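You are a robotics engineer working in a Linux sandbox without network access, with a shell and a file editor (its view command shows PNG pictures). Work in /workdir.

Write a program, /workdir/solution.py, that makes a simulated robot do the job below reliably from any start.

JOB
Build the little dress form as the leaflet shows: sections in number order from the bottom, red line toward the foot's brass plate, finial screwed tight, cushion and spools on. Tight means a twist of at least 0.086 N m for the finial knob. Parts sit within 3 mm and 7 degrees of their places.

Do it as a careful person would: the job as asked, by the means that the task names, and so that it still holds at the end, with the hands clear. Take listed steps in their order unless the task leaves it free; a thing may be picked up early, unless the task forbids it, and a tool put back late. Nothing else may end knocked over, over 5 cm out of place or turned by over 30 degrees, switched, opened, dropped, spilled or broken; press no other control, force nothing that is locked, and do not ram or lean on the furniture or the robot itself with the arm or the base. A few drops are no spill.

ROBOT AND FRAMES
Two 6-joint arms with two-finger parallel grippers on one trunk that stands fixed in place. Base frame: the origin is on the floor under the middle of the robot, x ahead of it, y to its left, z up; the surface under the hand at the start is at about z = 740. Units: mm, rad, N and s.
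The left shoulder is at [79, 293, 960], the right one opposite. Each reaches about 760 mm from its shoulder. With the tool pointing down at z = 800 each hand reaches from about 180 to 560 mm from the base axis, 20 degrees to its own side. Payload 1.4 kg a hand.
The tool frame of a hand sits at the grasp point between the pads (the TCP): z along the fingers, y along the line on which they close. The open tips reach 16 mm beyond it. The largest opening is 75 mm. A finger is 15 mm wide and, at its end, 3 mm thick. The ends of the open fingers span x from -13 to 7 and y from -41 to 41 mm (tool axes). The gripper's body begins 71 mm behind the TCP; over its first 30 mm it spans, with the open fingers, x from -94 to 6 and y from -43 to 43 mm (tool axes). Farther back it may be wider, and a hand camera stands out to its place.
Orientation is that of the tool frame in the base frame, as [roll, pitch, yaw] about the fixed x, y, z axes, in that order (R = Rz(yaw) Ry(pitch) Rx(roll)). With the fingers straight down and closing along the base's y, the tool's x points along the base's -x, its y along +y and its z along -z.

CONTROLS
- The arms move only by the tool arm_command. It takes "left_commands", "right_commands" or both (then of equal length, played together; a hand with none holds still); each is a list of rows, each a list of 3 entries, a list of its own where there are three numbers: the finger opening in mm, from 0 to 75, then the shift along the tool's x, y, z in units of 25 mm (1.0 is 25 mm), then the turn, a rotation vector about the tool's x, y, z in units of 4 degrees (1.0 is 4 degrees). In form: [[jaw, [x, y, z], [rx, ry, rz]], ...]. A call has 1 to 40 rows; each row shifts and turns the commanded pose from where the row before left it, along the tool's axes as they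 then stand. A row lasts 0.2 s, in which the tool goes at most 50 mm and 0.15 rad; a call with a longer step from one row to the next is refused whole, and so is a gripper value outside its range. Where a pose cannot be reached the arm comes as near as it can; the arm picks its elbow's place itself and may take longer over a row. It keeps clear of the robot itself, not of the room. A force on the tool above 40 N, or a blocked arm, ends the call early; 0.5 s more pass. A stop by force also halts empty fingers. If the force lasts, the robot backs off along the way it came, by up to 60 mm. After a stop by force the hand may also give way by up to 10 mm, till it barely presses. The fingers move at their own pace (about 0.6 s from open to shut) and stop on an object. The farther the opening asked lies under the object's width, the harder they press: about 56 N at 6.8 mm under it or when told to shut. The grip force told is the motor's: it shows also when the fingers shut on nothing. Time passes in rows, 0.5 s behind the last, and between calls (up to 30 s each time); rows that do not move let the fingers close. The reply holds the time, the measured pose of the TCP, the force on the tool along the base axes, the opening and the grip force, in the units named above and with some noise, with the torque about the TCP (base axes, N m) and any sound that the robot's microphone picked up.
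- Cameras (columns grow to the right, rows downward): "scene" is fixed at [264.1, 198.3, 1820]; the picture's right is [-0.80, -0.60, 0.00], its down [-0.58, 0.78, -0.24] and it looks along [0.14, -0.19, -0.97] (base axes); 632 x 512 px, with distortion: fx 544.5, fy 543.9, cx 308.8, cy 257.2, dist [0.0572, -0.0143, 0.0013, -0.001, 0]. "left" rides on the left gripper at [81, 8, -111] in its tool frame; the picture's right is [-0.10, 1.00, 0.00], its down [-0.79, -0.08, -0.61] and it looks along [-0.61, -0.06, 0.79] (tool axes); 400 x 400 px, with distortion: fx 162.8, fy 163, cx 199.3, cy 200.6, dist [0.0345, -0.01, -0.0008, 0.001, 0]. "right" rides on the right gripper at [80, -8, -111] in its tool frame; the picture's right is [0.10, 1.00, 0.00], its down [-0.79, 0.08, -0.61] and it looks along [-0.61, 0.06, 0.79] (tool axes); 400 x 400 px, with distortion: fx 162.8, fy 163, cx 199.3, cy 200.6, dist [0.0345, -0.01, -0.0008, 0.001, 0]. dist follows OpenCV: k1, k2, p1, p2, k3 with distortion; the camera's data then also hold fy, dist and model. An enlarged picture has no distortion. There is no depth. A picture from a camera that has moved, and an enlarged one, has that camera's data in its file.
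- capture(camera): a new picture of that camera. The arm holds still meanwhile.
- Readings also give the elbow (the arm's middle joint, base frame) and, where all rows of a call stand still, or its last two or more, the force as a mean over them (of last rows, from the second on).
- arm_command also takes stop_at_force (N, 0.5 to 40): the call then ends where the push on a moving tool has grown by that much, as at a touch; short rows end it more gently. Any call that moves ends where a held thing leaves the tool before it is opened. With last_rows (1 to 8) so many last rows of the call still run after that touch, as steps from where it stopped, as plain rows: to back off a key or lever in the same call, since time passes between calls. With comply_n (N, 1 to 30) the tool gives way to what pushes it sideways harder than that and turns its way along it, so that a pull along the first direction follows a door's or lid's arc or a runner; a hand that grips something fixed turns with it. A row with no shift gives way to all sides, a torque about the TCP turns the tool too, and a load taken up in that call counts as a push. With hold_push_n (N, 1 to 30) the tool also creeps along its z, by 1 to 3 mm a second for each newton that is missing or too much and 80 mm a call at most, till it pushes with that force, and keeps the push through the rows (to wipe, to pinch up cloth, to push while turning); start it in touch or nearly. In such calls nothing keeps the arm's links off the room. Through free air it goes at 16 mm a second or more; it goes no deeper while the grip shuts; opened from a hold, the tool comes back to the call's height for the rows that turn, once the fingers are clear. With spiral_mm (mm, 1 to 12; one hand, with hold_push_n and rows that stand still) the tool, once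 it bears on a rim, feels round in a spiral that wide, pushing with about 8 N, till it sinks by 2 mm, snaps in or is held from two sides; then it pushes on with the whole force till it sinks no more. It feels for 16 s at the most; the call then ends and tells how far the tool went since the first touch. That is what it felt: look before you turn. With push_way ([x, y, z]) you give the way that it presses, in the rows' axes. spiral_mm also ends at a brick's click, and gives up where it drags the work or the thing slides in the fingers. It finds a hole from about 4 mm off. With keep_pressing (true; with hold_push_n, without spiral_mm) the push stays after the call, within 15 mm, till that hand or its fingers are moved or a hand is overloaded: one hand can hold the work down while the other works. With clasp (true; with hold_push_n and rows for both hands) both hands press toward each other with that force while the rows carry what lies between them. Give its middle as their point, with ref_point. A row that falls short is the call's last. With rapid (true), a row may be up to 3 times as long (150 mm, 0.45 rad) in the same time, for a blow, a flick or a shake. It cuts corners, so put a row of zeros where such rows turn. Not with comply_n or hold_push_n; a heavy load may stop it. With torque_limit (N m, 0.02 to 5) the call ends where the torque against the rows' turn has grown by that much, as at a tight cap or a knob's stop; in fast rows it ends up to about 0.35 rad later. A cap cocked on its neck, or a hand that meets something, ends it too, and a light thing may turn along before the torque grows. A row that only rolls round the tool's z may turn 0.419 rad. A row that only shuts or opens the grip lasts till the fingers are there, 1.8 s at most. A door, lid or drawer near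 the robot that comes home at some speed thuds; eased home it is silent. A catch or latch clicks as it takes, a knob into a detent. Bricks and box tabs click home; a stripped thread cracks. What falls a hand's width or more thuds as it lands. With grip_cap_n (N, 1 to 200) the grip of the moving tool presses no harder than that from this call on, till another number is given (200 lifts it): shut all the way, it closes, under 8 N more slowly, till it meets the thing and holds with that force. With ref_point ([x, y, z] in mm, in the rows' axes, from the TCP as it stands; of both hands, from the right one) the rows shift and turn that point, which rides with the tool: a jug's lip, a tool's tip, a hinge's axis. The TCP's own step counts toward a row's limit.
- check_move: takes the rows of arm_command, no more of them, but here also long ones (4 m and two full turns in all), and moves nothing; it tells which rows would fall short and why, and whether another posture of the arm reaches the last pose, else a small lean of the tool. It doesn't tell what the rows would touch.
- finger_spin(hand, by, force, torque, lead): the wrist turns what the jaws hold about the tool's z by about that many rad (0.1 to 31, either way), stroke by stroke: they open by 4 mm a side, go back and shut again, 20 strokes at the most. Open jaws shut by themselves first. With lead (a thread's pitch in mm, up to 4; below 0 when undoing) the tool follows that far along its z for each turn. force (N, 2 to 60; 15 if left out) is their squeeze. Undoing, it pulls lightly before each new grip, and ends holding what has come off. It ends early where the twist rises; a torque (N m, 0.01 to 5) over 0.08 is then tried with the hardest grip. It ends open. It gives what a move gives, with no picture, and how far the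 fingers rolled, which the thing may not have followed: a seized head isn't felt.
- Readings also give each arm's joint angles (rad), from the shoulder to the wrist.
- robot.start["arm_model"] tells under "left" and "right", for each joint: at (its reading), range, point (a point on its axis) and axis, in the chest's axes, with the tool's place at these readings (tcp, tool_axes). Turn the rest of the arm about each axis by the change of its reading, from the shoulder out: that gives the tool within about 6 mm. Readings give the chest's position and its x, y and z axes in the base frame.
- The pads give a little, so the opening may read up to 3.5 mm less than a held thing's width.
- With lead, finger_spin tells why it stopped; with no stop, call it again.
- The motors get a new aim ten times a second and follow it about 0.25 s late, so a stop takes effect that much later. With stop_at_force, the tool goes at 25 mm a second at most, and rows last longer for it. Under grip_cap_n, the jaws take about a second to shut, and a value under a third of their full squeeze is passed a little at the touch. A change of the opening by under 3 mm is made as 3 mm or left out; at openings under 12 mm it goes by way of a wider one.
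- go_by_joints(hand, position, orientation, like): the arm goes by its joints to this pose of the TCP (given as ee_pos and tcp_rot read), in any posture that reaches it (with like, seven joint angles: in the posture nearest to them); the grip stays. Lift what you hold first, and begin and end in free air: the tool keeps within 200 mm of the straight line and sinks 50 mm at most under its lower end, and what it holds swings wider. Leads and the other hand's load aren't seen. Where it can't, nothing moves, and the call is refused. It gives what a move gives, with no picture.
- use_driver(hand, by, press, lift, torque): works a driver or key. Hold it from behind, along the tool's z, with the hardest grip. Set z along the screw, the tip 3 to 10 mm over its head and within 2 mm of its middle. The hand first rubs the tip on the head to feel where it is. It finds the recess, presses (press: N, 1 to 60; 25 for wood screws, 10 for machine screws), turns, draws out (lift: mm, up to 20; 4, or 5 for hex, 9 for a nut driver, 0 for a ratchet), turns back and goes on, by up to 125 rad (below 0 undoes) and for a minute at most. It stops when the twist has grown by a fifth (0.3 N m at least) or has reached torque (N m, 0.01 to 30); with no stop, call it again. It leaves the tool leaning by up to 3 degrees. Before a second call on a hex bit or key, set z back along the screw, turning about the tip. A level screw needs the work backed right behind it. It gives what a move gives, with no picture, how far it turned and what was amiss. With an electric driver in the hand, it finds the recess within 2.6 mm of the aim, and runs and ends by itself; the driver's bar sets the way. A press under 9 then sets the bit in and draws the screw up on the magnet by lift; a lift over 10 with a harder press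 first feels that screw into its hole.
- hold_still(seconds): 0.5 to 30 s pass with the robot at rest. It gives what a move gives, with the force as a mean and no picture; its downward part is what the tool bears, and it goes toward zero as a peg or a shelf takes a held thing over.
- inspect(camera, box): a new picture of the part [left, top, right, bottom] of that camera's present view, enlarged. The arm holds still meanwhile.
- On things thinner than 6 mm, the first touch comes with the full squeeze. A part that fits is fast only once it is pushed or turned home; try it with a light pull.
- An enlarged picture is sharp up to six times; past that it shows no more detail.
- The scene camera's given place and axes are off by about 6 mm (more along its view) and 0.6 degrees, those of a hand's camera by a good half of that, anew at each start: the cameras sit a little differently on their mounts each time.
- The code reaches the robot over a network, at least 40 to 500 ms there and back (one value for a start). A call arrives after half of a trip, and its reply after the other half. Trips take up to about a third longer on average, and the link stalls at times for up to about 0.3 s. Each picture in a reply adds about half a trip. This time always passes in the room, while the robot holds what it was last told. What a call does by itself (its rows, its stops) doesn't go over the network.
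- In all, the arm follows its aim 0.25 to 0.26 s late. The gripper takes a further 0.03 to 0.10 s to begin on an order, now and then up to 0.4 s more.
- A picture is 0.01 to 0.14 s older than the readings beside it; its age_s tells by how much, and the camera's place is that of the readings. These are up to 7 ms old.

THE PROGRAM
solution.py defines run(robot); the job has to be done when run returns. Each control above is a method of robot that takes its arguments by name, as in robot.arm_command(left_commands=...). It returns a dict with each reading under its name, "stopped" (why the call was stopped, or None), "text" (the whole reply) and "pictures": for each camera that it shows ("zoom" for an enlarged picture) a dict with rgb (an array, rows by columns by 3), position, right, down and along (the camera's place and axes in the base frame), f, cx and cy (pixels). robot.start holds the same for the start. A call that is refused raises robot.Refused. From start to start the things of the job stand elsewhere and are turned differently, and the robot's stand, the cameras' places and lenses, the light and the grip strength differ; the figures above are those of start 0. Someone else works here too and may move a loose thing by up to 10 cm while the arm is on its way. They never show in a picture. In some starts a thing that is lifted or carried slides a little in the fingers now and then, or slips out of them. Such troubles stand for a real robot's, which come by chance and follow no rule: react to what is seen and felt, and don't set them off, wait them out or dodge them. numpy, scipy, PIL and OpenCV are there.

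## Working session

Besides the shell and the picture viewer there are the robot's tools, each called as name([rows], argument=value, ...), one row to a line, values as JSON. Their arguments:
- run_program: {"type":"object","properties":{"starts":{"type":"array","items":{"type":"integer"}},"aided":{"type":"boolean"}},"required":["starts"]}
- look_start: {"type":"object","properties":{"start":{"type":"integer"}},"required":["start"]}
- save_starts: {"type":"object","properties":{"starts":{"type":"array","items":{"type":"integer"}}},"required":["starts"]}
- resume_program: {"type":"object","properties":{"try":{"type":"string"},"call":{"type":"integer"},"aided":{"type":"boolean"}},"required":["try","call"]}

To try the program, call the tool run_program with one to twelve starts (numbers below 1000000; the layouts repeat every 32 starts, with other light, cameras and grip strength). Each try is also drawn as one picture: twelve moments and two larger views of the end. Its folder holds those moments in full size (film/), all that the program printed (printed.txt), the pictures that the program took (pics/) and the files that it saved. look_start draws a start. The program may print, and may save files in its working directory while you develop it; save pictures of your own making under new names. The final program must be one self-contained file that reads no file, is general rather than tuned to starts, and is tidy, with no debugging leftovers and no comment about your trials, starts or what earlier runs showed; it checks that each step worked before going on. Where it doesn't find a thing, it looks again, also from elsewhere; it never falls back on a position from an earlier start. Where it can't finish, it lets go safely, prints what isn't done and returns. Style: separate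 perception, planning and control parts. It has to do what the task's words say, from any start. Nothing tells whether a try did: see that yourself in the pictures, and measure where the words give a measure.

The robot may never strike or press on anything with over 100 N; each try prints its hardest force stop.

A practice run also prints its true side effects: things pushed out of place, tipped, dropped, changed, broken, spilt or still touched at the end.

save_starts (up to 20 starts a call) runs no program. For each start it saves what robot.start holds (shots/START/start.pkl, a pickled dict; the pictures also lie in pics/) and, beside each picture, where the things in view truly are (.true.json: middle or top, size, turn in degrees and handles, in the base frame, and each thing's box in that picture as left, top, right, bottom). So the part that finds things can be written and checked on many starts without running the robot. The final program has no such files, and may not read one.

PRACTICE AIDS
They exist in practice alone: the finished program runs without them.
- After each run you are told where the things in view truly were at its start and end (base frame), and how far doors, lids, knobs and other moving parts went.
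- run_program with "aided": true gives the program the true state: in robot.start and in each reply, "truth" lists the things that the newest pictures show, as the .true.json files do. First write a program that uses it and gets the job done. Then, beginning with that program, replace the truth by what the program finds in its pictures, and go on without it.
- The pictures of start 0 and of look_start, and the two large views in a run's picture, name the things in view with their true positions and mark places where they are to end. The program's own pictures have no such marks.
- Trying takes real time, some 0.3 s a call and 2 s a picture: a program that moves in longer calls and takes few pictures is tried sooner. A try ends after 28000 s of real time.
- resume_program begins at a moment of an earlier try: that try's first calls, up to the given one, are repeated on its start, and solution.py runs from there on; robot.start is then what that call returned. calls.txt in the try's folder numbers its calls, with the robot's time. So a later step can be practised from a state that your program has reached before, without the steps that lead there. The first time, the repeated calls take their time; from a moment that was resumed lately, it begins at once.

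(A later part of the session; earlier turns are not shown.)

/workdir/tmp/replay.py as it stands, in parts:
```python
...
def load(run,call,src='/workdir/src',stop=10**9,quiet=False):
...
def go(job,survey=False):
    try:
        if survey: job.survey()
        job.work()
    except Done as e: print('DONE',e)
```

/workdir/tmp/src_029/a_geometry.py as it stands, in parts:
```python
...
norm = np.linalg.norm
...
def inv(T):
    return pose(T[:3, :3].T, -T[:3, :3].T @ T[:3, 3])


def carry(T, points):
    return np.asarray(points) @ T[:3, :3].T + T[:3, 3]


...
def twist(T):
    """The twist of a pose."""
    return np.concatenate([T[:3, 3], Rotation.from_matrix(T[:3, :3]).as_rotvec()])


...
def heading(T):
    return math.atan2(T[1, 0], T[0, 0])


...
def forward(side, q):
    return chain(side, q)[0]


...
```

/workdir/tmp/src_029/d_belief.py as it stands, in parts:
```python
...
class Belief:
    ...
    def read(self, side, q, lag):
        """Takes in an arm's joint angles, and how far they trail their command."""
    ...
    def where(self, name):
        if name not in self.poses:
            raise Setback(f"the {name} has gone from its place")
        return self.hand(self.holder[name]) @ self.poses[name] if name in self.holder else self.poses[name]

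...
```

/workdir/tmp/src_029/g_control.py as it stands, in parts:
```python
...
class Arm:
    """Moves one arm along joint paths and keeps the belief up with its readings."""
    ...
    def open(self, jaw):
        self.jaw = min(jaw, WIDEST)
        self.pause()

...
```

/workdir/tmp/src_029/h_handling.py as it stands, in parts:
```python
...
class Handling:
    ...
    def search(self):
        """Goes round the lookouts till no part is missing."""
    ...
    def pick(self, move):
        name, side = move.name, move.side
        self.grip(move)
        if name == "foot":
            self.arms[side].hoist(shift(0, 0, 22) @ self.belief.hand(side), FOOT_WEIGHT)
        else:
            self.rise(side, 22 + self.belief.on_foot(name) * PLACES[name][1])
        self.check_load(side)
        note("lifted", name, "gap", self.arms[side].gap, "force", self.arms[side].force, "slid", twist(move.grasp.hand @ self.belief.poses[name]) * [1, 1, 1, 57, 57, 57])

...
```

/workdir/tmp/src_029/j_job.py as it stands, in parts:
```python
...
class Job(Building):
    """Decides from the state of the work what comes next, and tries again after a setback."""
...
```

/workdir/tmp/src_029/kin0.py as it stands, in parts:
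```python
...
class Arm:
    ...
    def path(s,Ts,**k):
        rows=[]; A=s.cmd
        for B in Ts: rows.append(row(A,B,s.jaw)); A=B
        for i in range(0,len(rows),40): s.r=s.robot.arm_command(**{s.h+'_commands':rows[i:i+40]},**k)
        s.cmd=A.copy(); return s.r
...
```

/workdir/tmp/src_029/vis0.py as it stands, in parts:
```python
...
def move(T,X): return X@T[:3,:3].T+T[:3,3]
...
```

```bash
cd /workdir; grep -H "\] slid \[" runs/02[6-9]_start*/log.txt | cut -c1-100; cat > tmp/t10.py <<'E'
import sys; sys.path.insert(0,'/workdir/tmp')
from replay import *
np.set_printoptions(precision=2,suppress=True,linewidth=200)
job,r,Z=load(sys.argv[1],int(sys.argv[2])-5,sys.argv[3],int(sys.argv[2]),True)
from z_dev import *
old=Z.Job.slide
def slide(self,move):
    now=self.belief.where(move.name)
    print(move.name,'now',now[:3,3],math.degrees(heading(now)),'target',move.target[:3,3]); H=move.grasp.hand
    print('tip in part',carry(H,[0,0,16]),'tool z in part',H[:3,2],'x',H[:3,0],'y',H[:3,1]); print('pull dir in part',now[:3,:3].T@(move.target[:3,3]-now[:3,3]))
    old(self,move)
Z.Job.slide=slide
go(job)
E
for f in runs/029_start*/log.txt; do c=$(grep "\] slid \[" $f | sed -E 's/^\[c([0-9]+).*/\1/'); [ -n "$c" ] && python3 tmp/t10.py 029/$(echo $f | sed -E 's/.*start([0-9]+).*/\1/') $c /workdir/tmp/src_029; done;  for f in runs/027_start*/log.txt; do c=$(grep "\] slid \[" $f | sed -E 's/^\[c([0-9]+).*/\1/'); [ -n "$c" ] && python3 tmp/t10.py 027/$(echo $f | sed -E 's/.*start([0-9]+).*/\1/') $c /workdir/tmp/src_027; done
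python3 - <<'E'
import pickle,numpy as np,glob,sys,math
sys.path.insert(0,'/workdir/src')
from a_geometry import *
np.set_printoptions(precision=1,suppress=True,linewidth=200)
import re
for d in sorted(glob.glob('/workdir/runs/029_start*')):
    L=pickle.load(open(d+'/log.pkl','rb'))
    out=[]
    for i,(n,k,r) in enumerate(L):
        if n=='go_by_joints':
            lag=np.array(k['position'])-r[k['hand']+'_ee_pos']
            if norm(lag)>40: out.append((i,round(norm(lag)),lag.round().tolist()))
    print(d[-3:],out)
E
```

```text
runs/027_start32/log.txt:[c120 p67 t187] lifted hem board gap 55.40 force [ 0.9  1.5 -1.5] slid [-0.
runs/027_start32/log.txt:[c140 p74 t231] lifted section 3 gap 53.50 force [-1.  -0.8 -1. ] slid [ 1.
runs/027_start32/log.txt:[c167 p81 t290] lifted foot gap 20.00 force [ -2.4   0.7 -10.5] slid [-0.  
runs/027_start32/log.txt:[c189 p88 t336] lifted section 2 gap 6.70 force [-1.5 -0.3 -0.5] slid [-0.4
runs/027_start32/log.txt:[c213 p95 t394] lifted shoulder gap 4.90 force [ 1.6  1.  -2. ] slid [-0.5 
runs/027_start32/log.txt:[c233 p102 t436] lifted section 1 gap 57.80 force [ 1.1  0.6 -1.5] slid [ 0
runs/027_start32/log.txt:[c253 p109 t483] lifted section 7 gap 6.70 force [-1.5  0.1 -1.4] slid [-0.
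runs/027_start32/log.txt:[c272 p116 t522] lifted blue spool gap 28.30 force [ 0.  -0.1 -1.6] slid [ 
runs/027_start32/log.txt:[c305 p127 t601] lifted cushion gap 56.90 force [ 0.4 -0.3 -1.1] slid [ 0.7
runs/027_start32/log.txt:[c334 p137 t669] lifted yellow spool gap 28.30 force [ 1.8 -0.1 -1.7] slid 
runs/027_start32/log.txt:[c365 p148 t737] lifted pole gap 11.00 force [ 0.  -1.1 -2.4] slid [-0.3 -0
runs/027_start32/log.txt:[c392 p158 t801] lifted hem board gap 55.30 force [-1.9  0.1 -1.3] slid [ 0
runs/027_start32/log.txt:[c420 p168 t863] lifted section 1 gap 57.40 force [ 0.5 -0.3 -1.9] slid [ 0
runs/027_start32/log.txt:[c446 p177 t917] lifted section 2 gap 56.70 force [ 0.1  0.2 -0.4] slid [ 0
runs/027_start32/log.txt:[c470 p186 t968] lifted section 3 gap 52.90 force [-0.4  0.  -1.7] slid [-1
runs/027_start32/log.txt:[c497 p196 t1031] lifted section 4 gap 45.70 force [ 0.5  0.6 -1.8] slid [ 
runs/027_start32/log.txt:[c523 p205 t1093] lifted section 5 gap 46.30 force [ 1.2 -0.3 -1. ] slid [ 
runs/027_start32/log.txt:[c549 p214 t1157] lifted section 6 gap 57.20 force [ 0.  -0.5 -1.6] slid [ 
runs/027_start32/log.txt:[c576 p224 t1215] lifted section 7 gap 55.40 force [ 0.4  0.4 -1.8] slid [ 
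runs/027_start32/log.txt:[c591 p230 t1241] lifted section 7 gap 55.30 force [-0.5 -0.3 -0.9] slid [-
runs/027_start32/log.txt:[c619 p240 t1306] lifted shoulder gap 4.90 force [-0.9 -0.7 -1.2] slid [ 1.
runs/027_start32/log.txt:[c643 p250 t1365] lifted neck gap 28.80 force [-0.2 -0.4 -1.3] slid [ 1.4  
runs/027_start32/log.txt:[c673 p260 t1438] lifted finial gap 27.00 force [ 2.8  1.3 -1.9] slid [-0.8
runs/027_start33/log.txt:[c110 p58 t144] lifted pole gap 22.00 force [ 0.3  0.  -1.3] slid [ 1.   1.
runs/027_start33/log.txt:[c129 p65 t177] lifted hem board gap 55.60 force [ 1.9 -1.4 -1.7] slid [ 1.
runs/027_start33/log.txt:[c163 p77 t238] lifted section 3 gap 6.60 force [ 0.3  0.  -0.4] slid [ 0.4
runs/027_start33/log.txt:[c182 p84 t274] lifted finial gap 27.30 force [ 0.5  0.2 -1.2] slid [-0.6 -
runs/027_start33/log.txt:[c205 p91 t314] lifted foot gap 19.90 force [ -3.1   0.1 -10. ] slid [-0.6 
runs/027_start33/log.txt:[c230 p98 t378] lifted blue spool gap 28.30 force [ 2.3 -0.7 -0.6] slid [-1
runs/027_start33/log.txt:[c258 p108 t442] lifted cushion gap 56.00 force [ 0.7 -0.7 -0.4] slid [ 1.4
runs/027_start33/log.txt:[c284 p117 t502] lifted yellow spool gap 27.60 force [-0.3  0.1 -1.3] slid 
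runs/027_start33/log.txt:[c315 p128 t564] lifted pole gap 10.80 force [ 0.4  0.2 -1.2] slid [-0.  -0
runs/027_start33/log.txt:[c345 p140 t626] lifted hem board gap 55.30 force [-0.1  0.9 -1.5] slid [-0
runs/027_start33/log.txt:[c371 p149 t683] lifted section 1 gap 57.40 force [ 0.7 -0.2 -1.6] slid [ 1
runs/027_start33/log.txt:[c398 p159 t736] lifted section 2 gap 56.70 force [-0.4 -0.9 -0.6] slid [0.
runs/027_start33/log.txt:[c425 p169 t791] lifted section 3 gap 52.80 force [-0.2  0.6 -0.3] slid [-1
runs/027_start33/log.txt:[c450 p178 t843] lifted section 4 gap 46.50 force [-1.7  0.6 -0.7] slid [ 0
runs/027_start33/log.txt:[c476 p187 t896] lifted section 5 gap 46.20 force [-0.5 -0.6 -1.3] slid [-0
runs/027_start33/log.txt:[c502 p196 t951] lifted section 6 gap 57.40 force [-0.1  0.4 -1.1] slid [ 0
runs/027_start33/log.txt:[c527 p205 t1004] lifted section 7 gap 54.60 force [-0.2  0.3 -1.3] slid [ 
runs/027_start33/log.txt:[c551 p214 t1050] lifted shoulder gap 4.90 force [ 1.6  0.8 -1.4] slid [ 0.
runs/027_start33/log.txt:[c579 p223 t1106] lifted neck gap 28.30 force [-2.1  1.  -0.5] slid [-0.2 -
runs/027_start33/log.txt:[c604 p232 t1163] lifted finial gap 26.90 force [-0.1 -0.3 -1.4] slid [ 0.9
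runs/027_start34/log.txt:[c110 p56 t166] lifted hem board gap 55.40 force [-0.5 -0.9 -0.4] slid [-1.
runs/027_start34/log.txt:[c129 p63 t204] lifted neck gap 28.90 force [-0.2  0.1 -1.2] slid [ 0.9  1.
runs/027_start34/log.txt:[c153 p70 t249] lifted foot gap 19.90 force [ -0.4   0.5 -11.7] slid [ 0.2 
runs/027_start34/log.txt:[c198 p87 t324] lifted foot gap 19.90 force [ -1.3  -1.8 -11. ] slid [ 0.8 
runs/027_start34/log.txt:[c225 p94 t394] lifted section 4 gap 6.60 force [-0.3  0.  -1.3] slid [ 0. 
runs/027_start34/log.txt:[c248 p101 t442] lifted section 7 gap 6.60 force [-0.6  0.4 -0.5] slid [-0.
runs/027_start34/log.txt:[c268 p108 t482] lifted blue spool gap 28.10 force [ 0.6 -0.4 -1.6] slid [-
runs/027_start34/log.txt:[c299 p118 t557] lifted cushion gap 56.90 force [-0.2  0.  -1.9] slid [ 1.3
runs/027_start34/log.txt:[c329 p127 t628] lifted yellow spool gap 28.10 force [ 4.   0.3 -0.4] slid 
runs/027_start34/log.txt:[c364 p138 t710] lifted pole gap 10.50 force [ 0.2  0.  -2.3] slid [-0.5  0
runs/027_start34/log.txt:[c389 p147 t769] lifted hem board gap 55.40 force [-1.2  0.  -1.5] slid [-0
runs/027_start34/log.txt:[c420 p159 t837] lifted section 1 gap 57.30 force [-0.1 -0.5 -1.6] slid [ 1
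runs/027_start34/log.txt:[c447 p169 t899] lifted section 2 gap 56.90 force [-1.2 -0.4 -1.9] slid [ 0
runs/027_start34/log.txt:[c474 p179 t958] lifted section 3 gap 52.60 force [-1.  -1.7 -1.1] slid [-0
runs/027_start34/log.txt:[c500 p188 t1015] lifted section 4 gap 46.40 force [-0.8  0.2 -0.5] slid [ 
runs/027_start34/log.txt:[c525 p197 t1070] lifted section 5 gap 46.00 force [ 0.3  0.2 -0.9] slid [-
runs/027_start34/log.txt:[c550 p206 t1123] lifted section 6 gap 56.90 force [ 2.7 -0.2 -2.1] slid [ 
runs/027_start34/log.txt:[c578 p216 t1188] lifted section 7 gap 53.80 force [ 0.9 -0.2 -0.7] slid [-
runs/027_start34/log.txt:[c603 p225 t1243] lifted shoulder gap 5.10 force [-1.   0.4  0.2] slid [-0.
runs/027_start34/log.txt:[c629 p234 t1306] lifted neck gap 28.90 force [ 0.3 -0.4 -0.3] slid [1.2 1.
runs/027_start34/log.txt:[c660 p244 t1383] lifted finial gap 27.30 force [ 0.  -1.1 -1. ] slid [ 0.1
runs/027_start35/log.txt:[c120 p68 t134] lifted section 2 gap 4.10 force [ 1.  -0.6 -0.6] slid [-0.9
runs/027_start35/log.txt:[c141 p75 t170] lifted section 3 gap 53.30 force [-0.1  0.6 -0.5] slid [-0.
runs/027_start35/log.txt:[c167 p82 t212] lifted foot gap 20.00 force [ -3.1  -1.  -11. ] slid [-0.7 
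runs/027_start35/log.txt:[c188 p89 t246] lifted section 1 gap 57.70 force [ 0.   1.2 -0.9] slid [ 2.
runs/027_start35/log.txt:[c209 p96 t284] lifted section 6 gap 57.00 force [ 0.4  0.3 -0.8] slid [-0.
runs/027_start35/log.txt:[c229 p103 t335] lifted section 4 gap 6.70 force [ 2.4  0.  -1.5] slid [-0.
runs/027_start35/log.txt:[c253 p110 t378] lifted pole gap 22.20 force [ 3.4 -2.2 -1.1] slid [ 0.3 -0
runs/027_start35/log.txt:[c300 p128 t449] lifted blue spool gap 28.10 force [ 0.2  0.3 -0.7] slid [-
runs/027_start35/log.txt:[c328 p139 t506] lifted cushion gap 55.10 force [ 1.4  0.3 -1.2] slid [ 1.7
runs/027_start35/log.txt:[c361 p150 t576] lifted yellow spool gap 27.80 force [ 0.1 -1.2 -0.3] slid 
runs/027_start35/log.txt:[c394 p162 t642] lifted pole gap 10.70 force [ 1.2  0.  -1.2] slid [-0.5  1
runs/027_start35/log.txt:[c419 p171 t693] lifted hem board gap 55.10 force [ 0.9 -0.1 -2.3] slid [ 0
runs/027_start35/log.txt:[c448 p181 t752] lifted section 1 gap 57.40 force [ 0.6 -0.1 -1.4] slid [-1
runs/027_start35/log.txt:[c473 p190 t799] lifted section 2 gap 57.00 force [ 0.3 -1.1 -1.5] slid [ 1
runs/027_start35/log.txt:[c505 p202 t860] lifted section 3 gap 52.90 force [ 2.   0.1 -1.5] slid [ 0
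runs/027_start35/log.txt:[c532 p212 t909] lifted section 4 gap 46.20 force [-0.1 -0.9 -0.5] slid [ 0
runs/027_start36/log.txt:[c116 p64 t157] lifted hem board gap 55.40 force [ 0.3  0.7 -0.6] slid [ 0.
runs/027_start36/log.txt:[c137 p71 t197] lifted section 2 gap 4.10 force [-0.1  0.8 -1.6] slid [-0.1
runs/027_start36/log.txt:[c156 p78 t236] lifted section 5 gap 6.40 force [ 1.2 -1.8 -1.2] slid [-0.3
runs/027_start36/log.txt:[c180 p85 t284] lifted foot gap 20.00 force [  1.5   1.  -11.5] slid [ 1.4 
runs/027_start36/log.txt:[c202 p92 t328] lifted section 1 gap 57.40 force [-0.4  0.2 -1.8] slid [-1.
runs/027_start36/log.txt:[c221 p99 t368] lifted section 3 gap 53.40 force [-0.1 -0.9 -0.5] slid [ 0.
runs/027_start36/log.txt:[c240 p106 t420] lifted blue spool gap 28.10 force [-0.2 -0.8 -0.9] slid [ 
runs/027_start36/log.txt:[c269 p116 t484] lifted cushion gap 56.80 force [ 2.8  0.  -0.2] slid [-0.9
runs/027_start36/log.txt:[c301 p127 t556] lifted yellow spool gap 27.80 force [ 1.   0.6 -0.9] slid 
runs/027_start36/log.txt:[c329 p137 t615] lifted pole gap 11.00 force [-1.2 -0.2 -2.2] slid [ 0.6  0
runs/027_start36/log.txt:[c355 p146 t670] lifted hem board gap 55.40 force [-0.3 -0.5 -0.8] slid [ 0
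runs/027_start36/log.txt:[c378 p155 t718] lifted section 1 gap 57.70 force [-0.3  0.2 -2. ] slid [-0
runs/027_start36/log.txt:[c402 p164 t765] lifted section 2 gap 56.80 force [ 0.3 -0.5 -1.7] slid [-0
runs/027_start36/log.txt:[c426 p173 t816] lifted section 3 gap 53.10 force [ 0.8  0.5 -1.2] slid [ 0
runs/027_start36/log.txt:[c452 p183 t868] lifted section 4 gap 46.40 force [-0.6  1.2 -2.1] slid [-0
runs/027_start36/log.txt:[c479 p193 t925] lifted section 5 gap 46.10 force [-1.7 -0.3 -1. ] slid [-0
runs/027_start36/log.txt:[c503 p203 t973] lifted section 6 gap 57.10 force [ 1.4  0.1 -0.5] slid [ 1
runs/027_start36/log.txt:[c532 p214 t1034] lifted section 7 gap 54.20 force [ 1.6 -0.6 -1.4] slid [ 
runs/027_start36/log.txt:[c559 p224 t1089] lifted shoulder gap 4.90 force [-0.7 -0.7 -0.3] slid [ 1.
runs/027_start36/log.txt:[c607 p241 t1182] lifted neck gap 29.00 force [ 0.6 -0.3 -1.9] slid [-1.6  
runs/027_start36/log.txt:[c636 p253 t1248] lifted finial gap 27.00 force [-0.9 -0.2 -0.5] slid [ 0.5
runs/027_start37/log.txt:[c119 p67 t148] lifted hem board gap 55.50 force [-0.6 -0.4 -1.2] slid [-1.
runs/027_start37/log.txt:[c140 p74 t185] lifted section 2 gap 57.00 force [ 1.4  1.1 -1.1] slid [0.1
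runs/027_start37/log.txt:[c162 p81 t223] lifted foot gap 20.00 force [ -0.1  -0.8 -11.3] slid [0.  1
runs/027_start37/log.txt:[c186 p88 t270] lifted section 1 gap 57.50 force [-2.3  0.7 -0.9] slid [ 1.
runs/027_start37/log.txt:[c205 p95 t318] lifted blue spool gap 28.00 force [ 0.1 -1.1 -0.8] slid [ 0
runs/027_start37/log.txt:[c238 p106 t394] lifted cushion gap 57.00 force [-0.3  0.6 -1.6] slid [ 1.8
runs/027_start37/log.txt:[c271 p117 t465] lifted yellow spool gap 28.00 force [-0.2 -0.5  0. ] slid 
runs/027_start37/log.txt:[c301 p128 t524] lifted pole gap 11.00 force [ 0.2 -0.1 -1.3] slid [ 0.4  0
runs/027_start37/log.txt:[c328 p137 t579] lifted hem board gap 55.20 force [-1.7 -0.7 -2. ] slid [ 1
runs/027_start37/log.txt:[c354 p146 t634] lifted section 1 gap 57.50 force [ 3.1 -1.9 -1.3] slid [-0
runs/027_start37/log.txt:[c380 p156 t688] lifted section 2 gap 56.80 force [-0.1 -0.2 -1.3] slid [ 1
< truncated lines 113-412 >
...[ 
runs/029_start69/log.txt:[c570 p223 t1122] lifted shoulder gap 4.70 force [ 0.5 -0.5 -1.4] slid [-0.
runs/029_start69/log.txt:[c598 p233 t1182] lifted neck gap 29.20 force [-0.3  0.1 -0.6] slid [-1.3  
runs/029_start69/log.txt:[c623 p242 t1235] lifted finial gap 26.90 force [ 1.5 -0.4 -0.9] slid [ 2. 
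runs/029_start70/log.txt:[c116 p55 t148] lifted hem board gap 55.40 force [ 0.5  0.1 -1.3] slid [ 1.
runs/029_start70/log.txt:[c135 p62 t181] lifted section 3 gap 52.90 force [ 0.3  0.1 -0.4] slid [-2.
runs/029_start70/log.txt:[c161 p69 t226] lifted foot gap 19.90 force [  1.4  -1.1 -11.6] slid [-0.6 
runs/029_start70/log.txt:[c184 p76 t266] lifted section 4 gap 46.00 force [-1.6 -1.6 -0.7] slid [ 0.
runs/029_start70/log.txt:[c209 p83 t326] lifted blue spool gap 28.10 force [ 0.5  0.4 -0.8] slid [ 1
runs/029_start70/log.txt:[c235 p92 t382] lifted cushion gap 56.90 force [ 0.3 -0.3 -1.7] slid [-0.2 
runs/029_start70/log.txt:[c266 p102 t445] lifted yellow spool gap 27.80 force [ 1.3  0.8 -0.4] slid 
runs/029_start70/log.txt:[c292 p111 t498] lifted pole gap 10.80 force [ 1.3 -0.5 -0.8] slid [-1.   0
runs/029_start70/log.txt:[c317 p120 t546] lifted hem board gap 55.40 force [ 0.5 -0.8 -1. ] slid [ 0
runs/029_start70/log.txt:[c349 p130 t609] lifted section 1 gap 57.60 force [ 0.4 -0.3 -1.6] slid [-0
runs/029_start70/log.txt:[c375 p140 t655] lifted section 2 gap 56.90 force [ 0.6 -0.1 -1.5] slid [-0
runs/029_start70/log.txt:[c399 p149 t698] lifted section 3 gap 53.10 force [-0.4 -0.8 -0.6] slid [ 0
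runs/029_start70/log.txt:[c426 p159 t750] lifted section 4 gap 45.90 force [-0.9 -0.8 -1.5] slid [ 1
runs/029_start70/log.txt:[c457 p168 t809] lifted section 5 gap 46.00 force [ 1.8 -3.1 -1. ] slid [-0
runs/029_start70/log.txt:[c489 p178 t871] lifted section 6 gap 56.90 force [-0.3  1.4 -0.6] slid [ 0
runs/029_start70/log.txt:[c513 p187 t910] lifted section 7 gap 54.40 force [-0.7  0.3 -1.1] slid [-2
runs/029_start70/log.txt:[c543 p198 t966] lifted shoulder gap 5.00 force [-0.3  0.3 -1.1] slid [-0.2
runs/029_start70/log.txt:[c573 p210 t1025] lifted neck gap 28.80 force [ 2.2  0.9 -0.9] slid [ 1.1  
runs/029_start70/log.txt:[c598 p219 t1076] lifted finial gap 27.10 force [ 0.1  0.1 -1.2] slid [-1. 
runs/029_start73/log.txt:[c118 p56 t165] lifted hem board gap 55.40 force [ 0.2 -0.1 -1.5] slid [-1.
runs/029_start73/log.txt:[c139 p63 t205] lifted section 3 gap 53.10 force [ 0.8  0.7 -1.4] slid [ 0.
runs/029_start73/log.txt:[c159 p70 t243] lifted finial gap 27.10 force [-0.3  0.  -0.3] slid [ 1.   
runs/029_start73/log.txt:[c186 p77 t287] lifted foot gap 19.80 force [ -0.1   0.8 -12.1] slid [-1.  
runs/029_start73/log.txt:[c211 p84 t344] lifted section 2 gap 6.60 force [-0.6 -0.3 -1.6] slid [-0.3
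runs/029_start73/log.txt:[c232 p91 t392] lifted shoulder gap 5.00 force [-0.8  0.5 -1.9] slid [ 0.1 
runs/029_start73/log.txt:[c254 p98 t446] lifted blue spool gap 28.10 force [ 0.4  0.5 -1.8] slid [-0
runs/029_start73/log.txt:[c283 p107 t508] lifted cushion gap 57.10 force [ 2.1 -0.3 -1.1] slid [ 1.6
runs/029_start73/log.txt:[c308 p116 t564] lifted yellow spool gap 28.40 force [ 1.   0.  -1.1] slid 
runs/029_start73/log.txt:[c339 p127 t628] lifted pole gap 10.90 force [-1.4  0.3 -1.6] slid [-0.6  1
runs/029_start73/log.txt:[c379 p141 t711] lifted hem board gap 55.40 force [ 0.7 -0.5 -0.8] slid [-0
runs/029_start73/log.txt:[c404 p150 t763] lifted section 1 gap 57.40 force [-1.8  0.2 -0.8] slid [ 1
runs/029_start73/log.txt:[c429 p159 t813] lifted section 2 gap 56.80 force [ 0.  -0.3 -1.1] slid [ 1
runs/029_start73/log.txt:[c467 p174 t882] lifted section 3 gap 52.80 force [ 0.3  0.1 -1. ] slid [-0
runs/029_start73/log.txt:[c493 p184 t934] lifted section 4 gap 40.90 force [-0.3 -0.5 -0.3] slid [ -
runs/029_start73/log.txt:[c532 p200 t990] lifted section 4 gap 45.90 force [ 0.3 -0.2 -0.8] slid [-0
runs/029_start73/log.txt:[c558 p209 t1047] lifted section 5 gap 46.20 force [-0.6  0.  -2.2] slid [-
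runs/029_start73/log.txt:[c586 p220 t1104] lifted section 6 gap 57.10 force [ 0.4 -0.8 -1.1] slid [-
runs/029_start73/log.txt:[c611 p229 t1160] lifted section 7 gap 54.50 force [ 0.1 -0.1 -1. ] slid [-
runs/029_start73/log.txt:[c641 p240 t1218] lifted shoulder gap 5.00 force [ 1.6 -1.6 -1. ] slid [-0.
runs/029_start73/log.txt:[c668 p250 t1277] lifted neck gap 28.40 force [ 0.4 -0.7 -2.1] slid [ 0.4  
runs/029_start73/log.txt:[c699 p260 t1345] lifted finial gap 27.10 force [ 1.9 -0.3 -2. ] slid [-1.5
runs/029_start74/log.txt:[c120 p59 t155] lifted hem board gap 6.30 force [ 0.1 -0.9 -1.6] slid [-0.6
runs/029_start74/log.txt:[c141 p66 t195] lifted section 2 gap 56.90 force [-1.   0.4  0.1] slid [-1.
runs/029_start74/log.txt:[c179 p80 t253] lifted foot gap 19.90 force [  0.2   0.2 -11.4] slid [-0.4 
runs/029_start74/log.txt:[c203 p87 t299] lifted section 5 gap 45.60 force [ 0.7 -0.6 -1.2] slid [ 0.
runs/029_start74/log.txt:[c223 p94 t355] lifted section 1 gap 6.60 force [ 1.3  0.2 -1.3] slid [-0.1
runs/029_start74/log.txt:[c243 p101 t390] lifted blue spool gap 28.30 force [ 0.9 -0.3 -0.2] slid [-
runs/029_start74/log.txt:[c273 p111 t458] lifted cushion gap 56.50 force [ 0.2 -0.3 -0.9] slid [-2.4
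runs/029_start74/log.txt:[c298 p120 t510] lifted yellow spool gap 28.20 force [ 1.7 -1.  -2.4] slid 
runs/029_start74/log.txt:[c326 p129 t563] lifted pole gap 10.70 force [-0.5 -0.2 -1.7] slid [ 0.4 -0
runs/029_start74/log.txt:[c355 p141 t624] lifted hem board gap 55.50 force [-0.4  0.5 -1. ] slid [-0
runs/029_start74/log.txt:[c381 p150 t675] lifted section 1 gap 57.50 force [-1.2 -0.9 -0.4] slid [-1
runs/029_start74/log.txt:[c408 p160 t726] lifted section 2 gap 56.80 force [ 0.3 -0.2 -0.5] slid [ 1
runs/029_start74/log.txt:[c432 p169 t771] lifted section 3 gap 53.10 force [ 0.5  0.6 -1.6] slid [-1
runs/029_start74/log.txt:[c459 p179 t824] lifted section 4 gap 46.30 force [ 0.4 -0.1 -0.8] slid [-0
runs/029_start74/log.txt:[c485 p189 t874] lifted section 5 gap 46.00 force [ 0.3  0.7 -0.6] slid [ 0
runs/029_start74/log.txt:[c511 p199 t923] lifted section 6 gap 56.90 force [ 2.1 -1.1 -2.2] slid [ 0
runs/029_start74/log.txt:[c539 p208 t975] lifted section 7 gap 55.50 force [ 0.5 -0.2 -1. ] slid [-0
runs/029_start74/log.txt:[c571 p217 t1043] lifted shoulder gap 5.00 force [ 1.  -0.9 -0.3] slid [-0.
runs/029_start74/log.txt:[c595 p226 t1092] lifted neck gap 28.60 force [ 1.3  0.3 -0.7] slid [-0.4  
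runs/029_start74/log.txt:[c620 p235 t1143] lifted finial gap 26.90 force [-0.5  0.3 -1.7] slid [ 1.9
runs/029_start75/log.txt:[c123 p63 t141] lifted blue spool gap 27.80 force [ 0.4 -0.6 -1.2] slid [-0
runs/029_start75/log.txt:[c144 p70 t176] lifted section 2 gap 57.00 force [-0.1  0.7 -1.8] slid [-0.
runs/029_start75/log.txt:[c166 p77 t219] lifted neck gap 29.00 force [ 0.9  1.3 -0.6] slid [-0.9 -1.
runs/029_start75/log.txt:[c193 p84 t262] lifted foot gap 20.00 force [  4.7   2.1 -10.8] slid [ 2.5 
runs/029_start75/log.txt:[c217 p91 t314] lifted hem board gap 55.40 force [-1.1 -0.5 -1.2] slid [ 2.
runs/029_start75/log.txt:[c240 p98 t356] lifted section 7 gap 55.20 force [ 0.   0.  -0.8] slid [ 0.
runs/029_start75/log.txt:[c259 p105 t394] lifted blue spool gap 27.60 force [ 0.2 -0.5 -1.7] slid [ 
runs/029_start75/log.txt:[c292 p116 t462] lifted cushion gap 55.70 force [-0.5  0.  -0.9] slid [ 0.4
runs/029_start75/log.txt:[c321 p126 t520] lifted yellow spool gap 28.30 force [-1.   0.2 -0.6] slid 
runs/029_start75/log.txt:[c359 p138 t593] lifted pole gap 10.80 force [-0.4 -0.6 -0.7] slid [ 0.1 -0
runs/029_start75/log.txt:[c389 p150 t650] lifted hem board gap 55.40 force [-0.5 -0.2 -0.7] slid [-0
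runs/029_start75/log.txt:[c415 p159 t698] lifted section 1 gap 57.30 force [ 3.3 -0.3 -1.7] slid [ 2
runs/029_start75/log.txt:[c441 p169 t747] lifted section 2 gap 56.80 force [ 0.7  0.5 -2.5] slid [-0
runs/029_start75/log.txt:[c471 p181 t800] lifted section 3 gap 53.40 force [-0.2  0.  -1.5] slid [ 0
runs/029_start75/log.txt:[c495 p190 t843] lifted section 4 gap 46.00 force [ 0.  -0.8 -1.6] slid [ 0
runs/029_start75/log.txt:[c523 p200 t899] lifted section 5 gap 46.00 force [ 0.4 -0.4 -1.9] slid [ 0
runs/029_start75/log.txt:[c551 p211 t938] lifted section 5 gap 46.00 force [-0.2  0.8 -1.1] slid [-0
runs/029_start75/log.txt:[c576 p220 t984] lifted section 6 gap 56.80 force [ 0.7 -0.4 -0.2] slid [-0
runs/029_start75/log.txt:[c605 p229 t1041] lifted section 7 gap 55.00 force [ 1.7  0.2 -0.8] slid [-
runs/029_start75/log.txt:[c633 p239 t1094] lifted shoulder gap 4.60 force [-0.1  0.8 -1.2] slid [-0.
runs/029_start75/log.txt:[c660 p248 t1146] lifted neck gap 28.50 force [ 0.7  0.2 -0.2] slid [ 0.4  
runs/029_start75/log.txt:[c690 p258 t1208] lifted finial gap 26.90 force [-0.5 -0.1 -1.3] slid [ 0.8
runs/029_start79/log.txt:[c123 p63 t199] lifted hem board gap 55.40 force [ 1.1  1.  -0.7] slid [-0.
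runs/029_start79/log.txt:[c143 p70 t244] lifted section 2 gap 57.00 force [ 0.4 -0.2 -1.2] slid [ 1.
runs/029_start79/log.txt:[c197 p88 t349] lifted foot gap 20.00 force [ -0.6  -0.2 -10.9] slid [-0.  
runs/029_start79/log.txt:[c223 p95 t416] lifted section 6 gap 56.40 force [-0.4  1.2 -1.4] slid [-0.
runs/029_start79/log.txt:[c245 p102 t465] lifted section 3 gap 53.40 force [-0.8 -0.2 -1.5] slid [-0
runs/029_start79/log.txt:[c264 p109 t524] lifted blue spool gap 27.60 force [ 0.1 -0.7 -1.4] slid [ 
runs/029_start79/log.txt:[c294 p119 t603] lifted cushion gap 55.80 force [ 0.6 -0.2 -2. ] slid [ 0.9
runs/029_start79/log.txt:[c328 p130 t686] lifted yellow spool gap 27.80 force [ 0.6 -0.9 -1.1] slid 
runs/029_start79/log.txt:[c355 p139 t748] lifted pole gap 10.80 force [ 0.1  0.6 -0.5] slid [-0.9 -0
runs/029_start79/log.txt:[c385 p151 t817] lifted hem board gap 55.40 force [ 1.5 -0.5 -2. ] slid [-0
runs/029_start79/log.txt:[c409 p160 t874] lifted section 1 gap 57.60 force [-0.4  0.2 -1.4] slid [-1
runs/029_start79/log.txt:[c436 p170 t936] lifted section 2 gap 56.80 force [ 0.   0.  -0.8] slid [-1
runs/029_start79/log.txt:[c462 p180 t998] lifted section 3 gap 52.80 force [-1.1  0.9  0.3] slid [-0
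runs/029_start79/log.txt:[c489 p190 t1062] lifted section 4 gap 46.20 force [ 1.3  0.1 -1.1] slid [-
runs/029_start79/log.txt:[c513 p199 t1116] lifted section 5 gap 45.40 force [-0.5  0.4 -1.5] slid [-
runs/029_start79/log.txt:[c541 p209 t1180] lifted section 6 gap 56.80 force [ 0.5  0.9 -1.2] slid [-
runs/029_start79/log.txt:[c599 p237 t1277] lifted section 6 gap 57.00 force [ 1.2  0.6 -1.7] slid [-
runs/029_start79/log.txt:[c627 p248 t1340] lifted section 7 gap 55.00 force [ 0.5 -0.1 -1.2] slid [ 
runs/029_start79/log.txt:[c651 p257 t1391] lifted shoulder gap 4.80 force [-0.5  0.6 -2. ] slid [0.1
runs/029_start79/log.txt:[c676 p267 t1450] lifted neck gap 28.40 force [ 2.5  0.  -1.9] slid [-2.  -
runs/029_start79/log.txt:[c700 p276 t1511] lifted finial gap 27.20 force [-0.7  1.4 -1.6] slid [ 0.6
t35 [(175, 45, [21.0, 18.0, 36.0])]
t44 [(173, 48, [22.0, -22.0, 37.0])]
t45 [(175, 46, [21.0, -19.0, 37.0])]
t46 []
t65 [(204, 52, [20.0, 27.0, 40.0])]
t66 [(161, 49, [22.0, -20.0, 39.0])]
t69 [(174, 42, [21.0, 21.0, 30.0])]
t70 [(163, 52, [20.0, -26.0, 40.0])]
t73 [(188, 43, [18.0, 25.0, 30.0])]
t74 []
t75 [(195, 48, [15.0, 25.0, 38.0])]
t79 [(199, 44, [16.0, 25.0, 32.0])]Traceback (most recent call last):
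  File "/workdir/tmp/t10.py", line 4, in <module>
    job,r,Z=load(sys.argv[1],int(sys.argv[2])-5,sys.argv[3],int(sys.argv[2]),True)
            ~~~~^^^^^^^^^^^^^^^^^^^^^^^^^^^^^^^^^^^^^^^^^^^^^^^^^^^^^^^^^^^^^^^^^^
  File "/workdir/tmp/replay.py", line 27, in load
    import z_dev as Z
ModuleNotFoundError: No module named 'z_dev'
Traceback (most recent call last):
  File "/workdir/tmp/t10.py", line 4, in <module>
    job,r,Z=load(sys.argv[1],int(sys.argv[2])-5,sys.argv[3],int(sys.argv[2]),True)
            ~~~~^^^^^^^^^^^^^^^^^^^^^^^^^^^^^^^^^^^^^^^^^^^^^^^^^^^^^^^^^^^^^^^^^^
  File "/workdir/tmp/replay.py", line 27, in load
    import z_dev as Z
ModuleNotFoundError: No module named 'z_dev'
Traceback (most recent call last):
  File "/workdir/tmp/t10.py", line 4, in <module>
    job,r,Z=load(sys.argv[1],int(sys.argv[2])-5,sys.argv[3],int(sys.argv[2]),True)
            ~~~~^^^^^^^^^^^^^^^^^^^^^^^^^^^^^^^^^^^^^^^^^^^^^^^^^^^^^^^^^^^^^^^^^^
  File "/workdir/tmp/replay.py", line 27, in load
    import z_dev as Z
ModuleNotFoundError: No module named 'z_dev'
Traceback (most recent call last):
  File "/workdir/tmp/t10.py", line 4, in <module>
    job,r,Z=load(sys.argv[1],int(sys.argv[2])-5,sys.argv[3],int(sys.argv[2]),True)
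            ~~~~^^^^^^^^^^^^^^^^^^^^^^^^^^^^^^^^^^^^^^^^^^^^^^^^^^^^^^^^^^^^^^^^^^
  File "/workdir/tmp/replay.py", line 27, in load
    import z_dev as Z
ModuleNotFoundError: No module named 'z_dev'
Traceback (most recent call last):
  File "/workdir/tmp/t10.py", line 4, in <module>
    job,r,Z=load(sys.argv[1],int(sys.argv[2])-5,sys.argv[3],int(sys.argv[2]),True)
            ~~~~^^^^^^^^^^^^^^^^^^^^^^^^^^^^^^^^^^^^^^^^^^^^^^^^^^^^^^^^^^^^^^^^^^
  File "/workdir/tmp/replay.py", line 27, in load
    import z_dev as Z
ModuleNotFoundError: No module named 'z_dev'
Traceback (most recent call last):
  File "/workdir/tmp/t10.py", line 4, in <module>
    job,r,Z=load(sys.argv[1],int(sys.argv[2])-5,sys.argv[3],int(sys.argv[2]),True)
            ~~~~^^^^^^^^^^^^^^^^^^^^^^^^^^^^^^^^^^^^^^^^^^^^^^^^^^^^^^^^^^^^^^^^^^
  File "/workdir/tmp/replay.py", line 27, in load
    import z_dev as Z
ModuleNotFoundError: No module named 'z_dev'
Traceback (most recent call last):
  File "/workdir/tmp/t10.py", line 4, in <module>
    job,r,Z=load(sys.argv[1],int(sys.argv[2])-5,sys.argv[3],int(sys.argv[2]),True)
            ~~~~^^^^^^^^^^^^^^^^^^^^^^^^^^^^^^^^^^^^^^^^^^^^^^^^^^^^^^^^^^^^^^^^^^
  File "/workdir/tmp/replay.py", line 27, in load
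    import z_dev as Z
ModuleNotFoundError: No module named 'z_dev'
Traceback (most recent call last):
  File "/workdir/tmp/t10.py", line 4, in <module>
    job,r,Z=load(sys.argv[1],int(sys.argv[2])-5,sys.argv[3],int(sys.argv[2]),True)
            ~~~~^^^^^^^^^^^^^^^^^^^^^^^^^^^^^^^^^^^^^^^^^^^^^^^^^^^^^^^^^^^^^^^^^^
  File "/workdir/tmp/replay.py", line 27, in load
    import z_dev as Z
ModuleNotFoundError: No module named 'z_dev'
Traceback (most recent call last):
  File "/workdir/tmp/t10.py", line 4, in <module>
    job,r,Z=load(sys.argv[1],int(sys.argv[2])-5,sys.argv[3],int(sys.argv[2]),True)
            ~~~~^^^^^^^^^^^^^^^^^^^^^^^^^^^^^^^^^^^^^^^^^^^^^^^^^^^^^^^^^^^^^^^^^^
  File "/workdir/tmp/replay.py", line 27, in load
    import z_dev as Z
ModuleNotFoundError: No module named 'z_dev'
Traceback (most recent call last):
  File "/workdir/tmp/t10.py", line 4, in <module>
    job,r,Z=load(sys.argv[1],int(sys.argv[2])-5,sys.argv[3],int(sys.argv[2]),True)
            ~~~~^^^^^^^^^^^^^^^^^^^^^^^^^^^^^^^^^^^^^^^^^^^^^^^^^^^^^^^^^^^^^^^^^^
  File "/workdir/tmp/replay.py", line 27, in load
    import z_dev as Z
ModuleNotFoundError: No module named 'z_dev'
Traceback (most recent call last):
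  File "/workdir/tmp/t10.py", line 4, in <module>
< truncated lines 73-97 >
..._dev as Z
ModuleNotFoundError: No module named 'z_dev'
Traceback (most recent call last):
  File "/workdir/tmp/t10.py", line 4, in <module>
    job,r,Z=load(sys.argv[1],int(sys.argv[2])-5,sys.argv[3],int(sys.argv[2]),True)
            ~~~~^^^^^^^^^^^^^^^^^^^^^^^^^^^^^^^^^^^^^^^^^^^^^^^^^^^^^^^^^^^^^^^^^^
  File "/workdir/tmp/replay.py", line 27, in load
    import z_dev as Z
ModuleNotFoundError: No module named 'z_dev'
Traceback (most recent call last):
  File "/workdir/tmp/t10.py", line 4, in <module>
    job,r,Z=load(sys.argv[1],int(sys.argv[2])-5,sys.argv[3],int(sys.argv[2]),True)
            ~~~~^^^^^^^^^^^^^^^^^^^^^^^^^^^^^^^^^^^^^^^^^^^^^^^^^^^^^^^^^^^^^^^^^^
  File "/workdir/tmp/replay.py", line 27, in load
    import z_dev as Z
ModuleNotFoundError: No module named 'z_dev'
Traceback (most recent call last):
  File "/workdir/tmp/t10.py", line 4, in <module>
    job,r,Z=load(sys.argv[1],int(sys.argv[2])-5,sys.argv[3],int(sys.argv[2]),True)
            ~~~~^^^^^^^^^^^^^^^^^^^^^^^^^^^^^^^^^^^^^^^^^^^^^^^^^^^^^^^^^^^^^^^^^^
  File "/workdir/tmp/replay.py", line 27, in load
    import z_dev as Z
ModuleNotFoundError: No module named 'z_dev'
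Traceback (most recent call last):
  File "/workdir/tmp/t10.py", line 4, in <module>
    job,r,Z=load(sys.argv[1],int(sys.argv[2])-5,sys.argv[3],int(sys.argv[2]),True)
            ~~~~^^^^^^^^^^^^^^^^^^^^^^^^^^^^^^^^^^^^^^^^^^^^^^^^^^^^^^^^^^^^^^^^^^
  File "/workdir/tmp/replay.py", line 27, in load
    import z_dev as Z
ModuleNotFoundError: No module named 'z_dev'
Traceback (most recent call last):
  File "/workdir/tmp/t10.py", line 4, in <module>
    job,r,Z=load(sys.argv[1],int(sys.argv[2])-5,sys.argv[3],int(sys.argv[2]),True)
            ~~~~^^^^^^^^^^^^^^^^^^^^^^^^^^^^^^^^^^^^^^^^^^^^^^^^^^^^^^^^^^^^^^^^^^
  File "/workdir/tmp/replay.py", line 27, in load
    import z_dev as Z
ModuleNotFoundError: No module named 'z_dev'
Traceback (most recent call last):
  File "/workdir/tmp/t10.py", line 4, in <module>
    job,r,Z=load(sys.argv[1],int(sys.argv[2])-5,sys.argv[3],int(sys.argv[2]),True)
            ~~~~^^^^^^^^^^^^^^^^^^^^^^^^^^^^^^^^^^^^^^^^^^^^^^^^^^^^^^^^^^^^^^^^^^
  File "/workdir/tmp/replay.py", line 27, in load
    import z_dev as Z
ModuleNotFoundError: No module named 'z_dev'
Traceback (most recent call last):
  File "/workdir/tmp/t10.py", line 4, in <module>
    job,r,Z=load(sys.argv[1],int(sys.argv[2])-5,sys.argv[3],int(sys.argv[2]),True)
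            ~~~~^^^^^^^^^^^^^^^^^^^^^^^^^^^^^^^^^^^^^^^^^^^^^^^^^^^^^^^^^^^^^^^^^^
  File "/workdir/tmp/replay.py", line 27, in load
    import z_dev as Z
ModuleNotFoundError: No module named 'z_dev'
Traceback (most recent call last):
  File "/workdir/tmp/t10.py", line 4, in <module>
    job,r,Z=load(sys.argv[1],int(sys.argv[2])-5,sys.argv[3],int(sys.argv[2]),True)
            ~~~~^^^^^^^^^^^^^^^^^^^^^^^^^^^^^^^^^^^^^^^^^^^^^^^^^^^^^^^^^^^^^^^^^^
  File "/workdir/tmp/replay.py", line 27, in load
    import z_dev as Z
ModuleNotFoundError: No module named 'z_dev'
Traceback (most recent call last):
  File "/workdir/tmp/t10.py", line 4, in <module>
    job,r,Z=load(sys.argv[1],int(sys.argv[2])-5,sys.argv[3],int(sys.argv[2]),True)
            ~~~~^^^^^^^^^^^^^^^^^^^^^^^^^^^^^^^^^^^^^^^^^^^^^^^^^^^^^^^^^^^^^^^^^^
  File "/workdir/tmp/replay.py", line 27, in load
    import z_dev as Z
ModuleNotFoundError: No module named 'z_dev'
Traceback (most recent call last):
  File "/workdir/tmp/t10.py", line 4, in <module>
    job,r,Z=load(sys.argv[1],int(sys.argv[2])-5,sys.argv[3],int(sys.argv[2]),True)
            ~~~~^^^^^^^^^^^^^^^^^^^^^^^^^^^^^^^^^^^^^^^^^^^^^^^^^^^^^^^^^^^^^^^^^^
  File "/workdir/tmp/replay.py", line 27, in load
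    import z_dev as Z
ModuleNotFoundError: No module named 'z_dev'
```

```bash
cd /workdir; sed -i 's/"slid", twist(move.grasp/"moved", twist(move.grasp/' src/h_handling.py; grep -HE '^\[c[0-9 pt]+\] slid' runs/02[79]_start*/log.txt | cut -c1-100 | while read l; do echo "$l"; run=$(echo "$l" | sed -E 's/runs.([0-9]+)_start([0-9]+).*/\1\/\2/'); c=$(echo "$l" | sed -E 's/.*\[c([0-9]+).*/\1/'); python3 tmp/t10.py $run $c /workdir/tmp/src_${run%/*} 2>&1 | tail -4; done
python3 - <<'E' 2>&1 | tail -20
import sys; sys.path.insert(0,'/workdir/tmp')
from replay import *
np.set_printoptions(precision=1,suppress=True,linewidth=200)
import re
for s in (79,75,65,44):
    c=int(re.search(r'\[c(\d+) p\d+ t\d+\] hoist',open('/workdir/runs/029_start%d/log.txt'%s).read()).group(1))
    job,r,Z=load('029/%d'%s,c,'/workdir/src',c+1,True)
    from z_dev import *
    if not hasattr(Arm,'old'): Arm.old=Arm.order
    def order(self,control,aim,**k):
        if self.weight>9 and r.n>=c-1: print(s,r.n,self.weight,'lag',norm(forward(self.side,aim)[:3,3]-forward(self.side,self.q)[:3,3]).round(), 'rot',norm(twist(inv(forward(self.side,aim))@forward(self.side,self.q))[3:]).round(2))
        Arm.old(self,control,aim,**k)
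    Arm.order=order
    go(job)
E
```

```text
runs/027_start39/log.txt:[c172 p90 t266] slid [-6.5 -0.9 -0.9] [ 4.8  0.7 -6.2]
foot now [ 651.1 -207.   740. ] -6.742374422761284 target [ 616.4 -212.8  740. ]
tip in part [ 2.5  0.  18.3] tool z in part [ 0.5  0.  -0.8] x [-0.8  0.  -0.5] y [0. 1. 0.]
pull dir in part [-33.7  -9.8  -0.1]
DONE end
runs/027_start46/log.txt:[c301 p124 t494] slid [-1.8 -0.5  2.7] [ 3.9 -1.   0.7]
cushion now [724.3  22.7 740. ] -3.7424003691691112 target [642.4  56.4 739.9]
tip in part [ 18.2 -10.5  22.5] tool z in part [ 0.7 -0.4 -0.5] x [ 0.5  0.9 -0. ] y [ 0.5 -0.3  0.8]
pull dir in part [-83.9  28.3  -0.2]
DONE end
runs/029_start35/log.txt:[c286 p114 t445] slid [ 9.4 -6.3 22.6] [ 1.9 -0.9 -0.3]
section 5 now [ 765.7 -497.8  740. ] 40.376882837732474 target [ 676.8 -472.2  740. ]
tip in part [ 7.3  2.7 24.2] tool z in part [ 0.7 -0.4 -0.5] x [-0.5 -0.9 -0. ] y [-0.5  0.3 -0.8]
pull dir in part [-51.2  77.1  -0. ]
DONE end
runs/029_start46/log.txt:[c314 p120 t506] slid [ 1.1 -1.9  3.6] [ 3.4 -0.5 -0.1]
cushion now [723.9  22.5 740. ] -2.2224586707751115 target [640.5  56.9 740. ]
tip in part [ 18.2 -10.5  23.2] tool z in part [ 0.7 -0.4 -0.5] x [ 0.5  0.9 -0. ] y [ 0.5 -0.3  0.8]
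pull dir in part [-84.7  31.1  -0.1]
DONE end
79 164 11.5 lag 104.0 rot 0.21
79 165 12.62306811033909 lag 97.0 rot 0.23
Setback: stopped in row 2 (right hand): the arm was blocked; the commanded pose is now the measured one
79 166 12.62306811033909 lag 0.0 rot 0.0
DONE end
75 189 11.5 lag 96.0 rot 0.19
75 190 12.862469550196305 lag 95.0 rot 0.22
75 191 11.730828312631616 lag 61.0 rot 0.15
DONE end
65 198 11.5 lag 102.0 rot 0.2
65 199 12.745250326320752 lag 100.0 rot 0.25
65 200 12.745250326320752 lag 90.0 rot 0.23
DONE end
44 167 11.5 lag 86.0 rot 0.15
44 168 12.52958039298519 lag 81.0 rot 0.19
44 169 12.52958039298519 lag 71.0 rot 0.18
DONE end
```

```bash
cd /workdir; for s in 44 66 70 73 75; do echo == $s; awk '/lifted foot/{f=1} /=====/{f=0} f' runs/029_start$s/log.txt | grep -v TRUTH | sed -E 's/ +/ /g; s/px=[0-9.]+//; s/^\[c([0-9]+) p[0-9]+ t[0-9]+\]/\1/' | cut -c1-70 | tr '\n' '|' | cut -c1-900; echo; done; sed -n '/c166 p76/,/c176 p80/p' runs/029_start79/log.txt | cut -c1-110 | head -24
```

```text
== 44
171 lifted foot gap 19.80 force [ 0.6 0.1 -10.8] slid [-0.2 0.3 0.8 0.|174 measure yellow spool q=0.78 n=46  True 1.95 chi=5|174 measure neck q=0.68 n=15  True 1.18 chi=1|175 measure foot q=0.51 n=177  True 5.07 chi=0|176 settle [ 1.2 0.2 -2.7] |177 settle [-1.6 2.6 -3.7] |178 settle [-0.1 -0.7 -0.6] |179 down [-0.1 0.2 -0.4] [-0.4 0.1 -8.8] |183 measure foot q=0.64 n=229  True 5.64 chi=4|

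== 66
159 lifted foot gap 19.90 force [ -0.1 -0.5 -10.9] slid [ 0.2 1.4 0.7 |162 measure section 1 q=0.12 n=9  False 2.11 chi=0|163 measure section 1 q=0.36 n=95  False 5.13 chi=0|163 measure section 1 q=0.79 n=221  False 14.19 chi=45|163 measure section 1 q=0.84 n=225  True 32.81 chi=12|163 measure section 3 q=0.88 n=137  True 1.52 chi=2|163 measure pole q=0.93 n=40  True 1.70 chi=4|163 measure cushion q=0.71 n=20  True 0.82 chi=1|163 measure blue spool q=0.81 n=31  True 0.87 chi=0|163 measure neck q=0.94 n=25  True 1.33 chi=1|164 measure foot q=0.51 n=174  True 5.07 chi=0|165 settle [ 0.2 3.5 -2.3] |167 down [ 0.1 1.7 -0.6] [-2.1 0.9 -6. ] |171 measure foot q=0.65 n=223  True 5.74 chi=3|

== 70
161 lifted foot gap 19.90 force [ 1.4 -1.1 -11.6] slid [-0.6 -0.1 -0.2|164 measure section 7 q=0.76 n=64  True 1.89 chi=9|164 measure section 3 q=0.71 n=31  True 1.46 chi=2|164 measure finial q=0.90 n=27  True 1.12 chi=1|164 measure neck q=0.71 n=18  True 0.91 chi=2|165 measure foot q=0.62 n=207  True 5.07 chi=0|166 settle [-1.4 1.9 -0.8] |169 down [ 0.2 2.1 -1.2] [-1.2 0.4 -5.2] |173 measure foot q=0.66 n=229  True 5.64 chi=1|

== 73
186 lifted foot gap 19.80 force [ -0.1 0.8 -12.1] slid [-1. 0.1 1.4 0.|189 measure shoulder q=0.47 n=23  False 1.84 chi=0|189 measure cushion q=0.90 n=28  True 2.40 chi=8|190 measure foot q=0.53 n=179  True 5.06 chi=0|191 settle [-1. -7.2 -4.8] |192 settle [-2.4 1.4 -1.4] |195 down [-1.3 -1.2 -1.2] [-0.8 0.4 -3. ] |199 measure foot q=0.65 n=231  True 5.58 chi=3|

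== 75
193 lifted foot gap 20.00 force [ 4.7 2.1 -10.8] slid [ 2.5 0. -0.8 0.|196 measure shoulder q=0.75 n=55  True 1.66 chi=11|196 measure cushion q=0.48 n=28  False 0.94 chi=11|197 measure foot q=0.61 n=208  True 5.07 chi=0|198 settle [-5.6 -4.6 -4.4] |199 settle [-1.7 -2.5 0.4] |202 down [-2.1 -2.9 -1.6] [-0.9 1.1 -2.5] |206 measure foot q=0.74 n=262  True 5.47 chi=3|

[c166 p76 t295] STOPPED arm_command stopped in row 2 (right hand): the arm was blocked; the commanded pose is 
[c166 p76 t295] SETBACK stopped in row 2 (right hand): the arm was blocked; the commanded pose is now the meas
[c169 p77 t300] measure shoulder q=0.81 n=53 px=1.57 False 1.41  chi=60
[c169 p77 t300] measure pole q=0.28 n=40 px=0.84 False 1.19  chi=60
[c169 p77 t300] measure neck q=0.34 n=10 px=1.93 False 1.48  chi=60
[c170 p78 t300] measure neck q=0.10 n=17 px=0.33 False 3.84  chi=60
[c170 p78 t300] measure neck q=0.95 n=157 px=0.33 False 10.72  chi=55
[c170 p78 t300] measure neck q=0.97 n=163 px=0.33 False 24.81  chi=44
[c170 p78 t300] GONE neck 
[c171 p79 t300] identify [575.  152.5 750. ] 32.49183 section 5 0.10 r0.58 | section 6 0.10 r0.71 | hem board 
[c172 p80 t300] measure foot q=0.58 n=199 px=0.49 True 11.22  chi=0
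[c176 p80 t313] ===== find foot 
```

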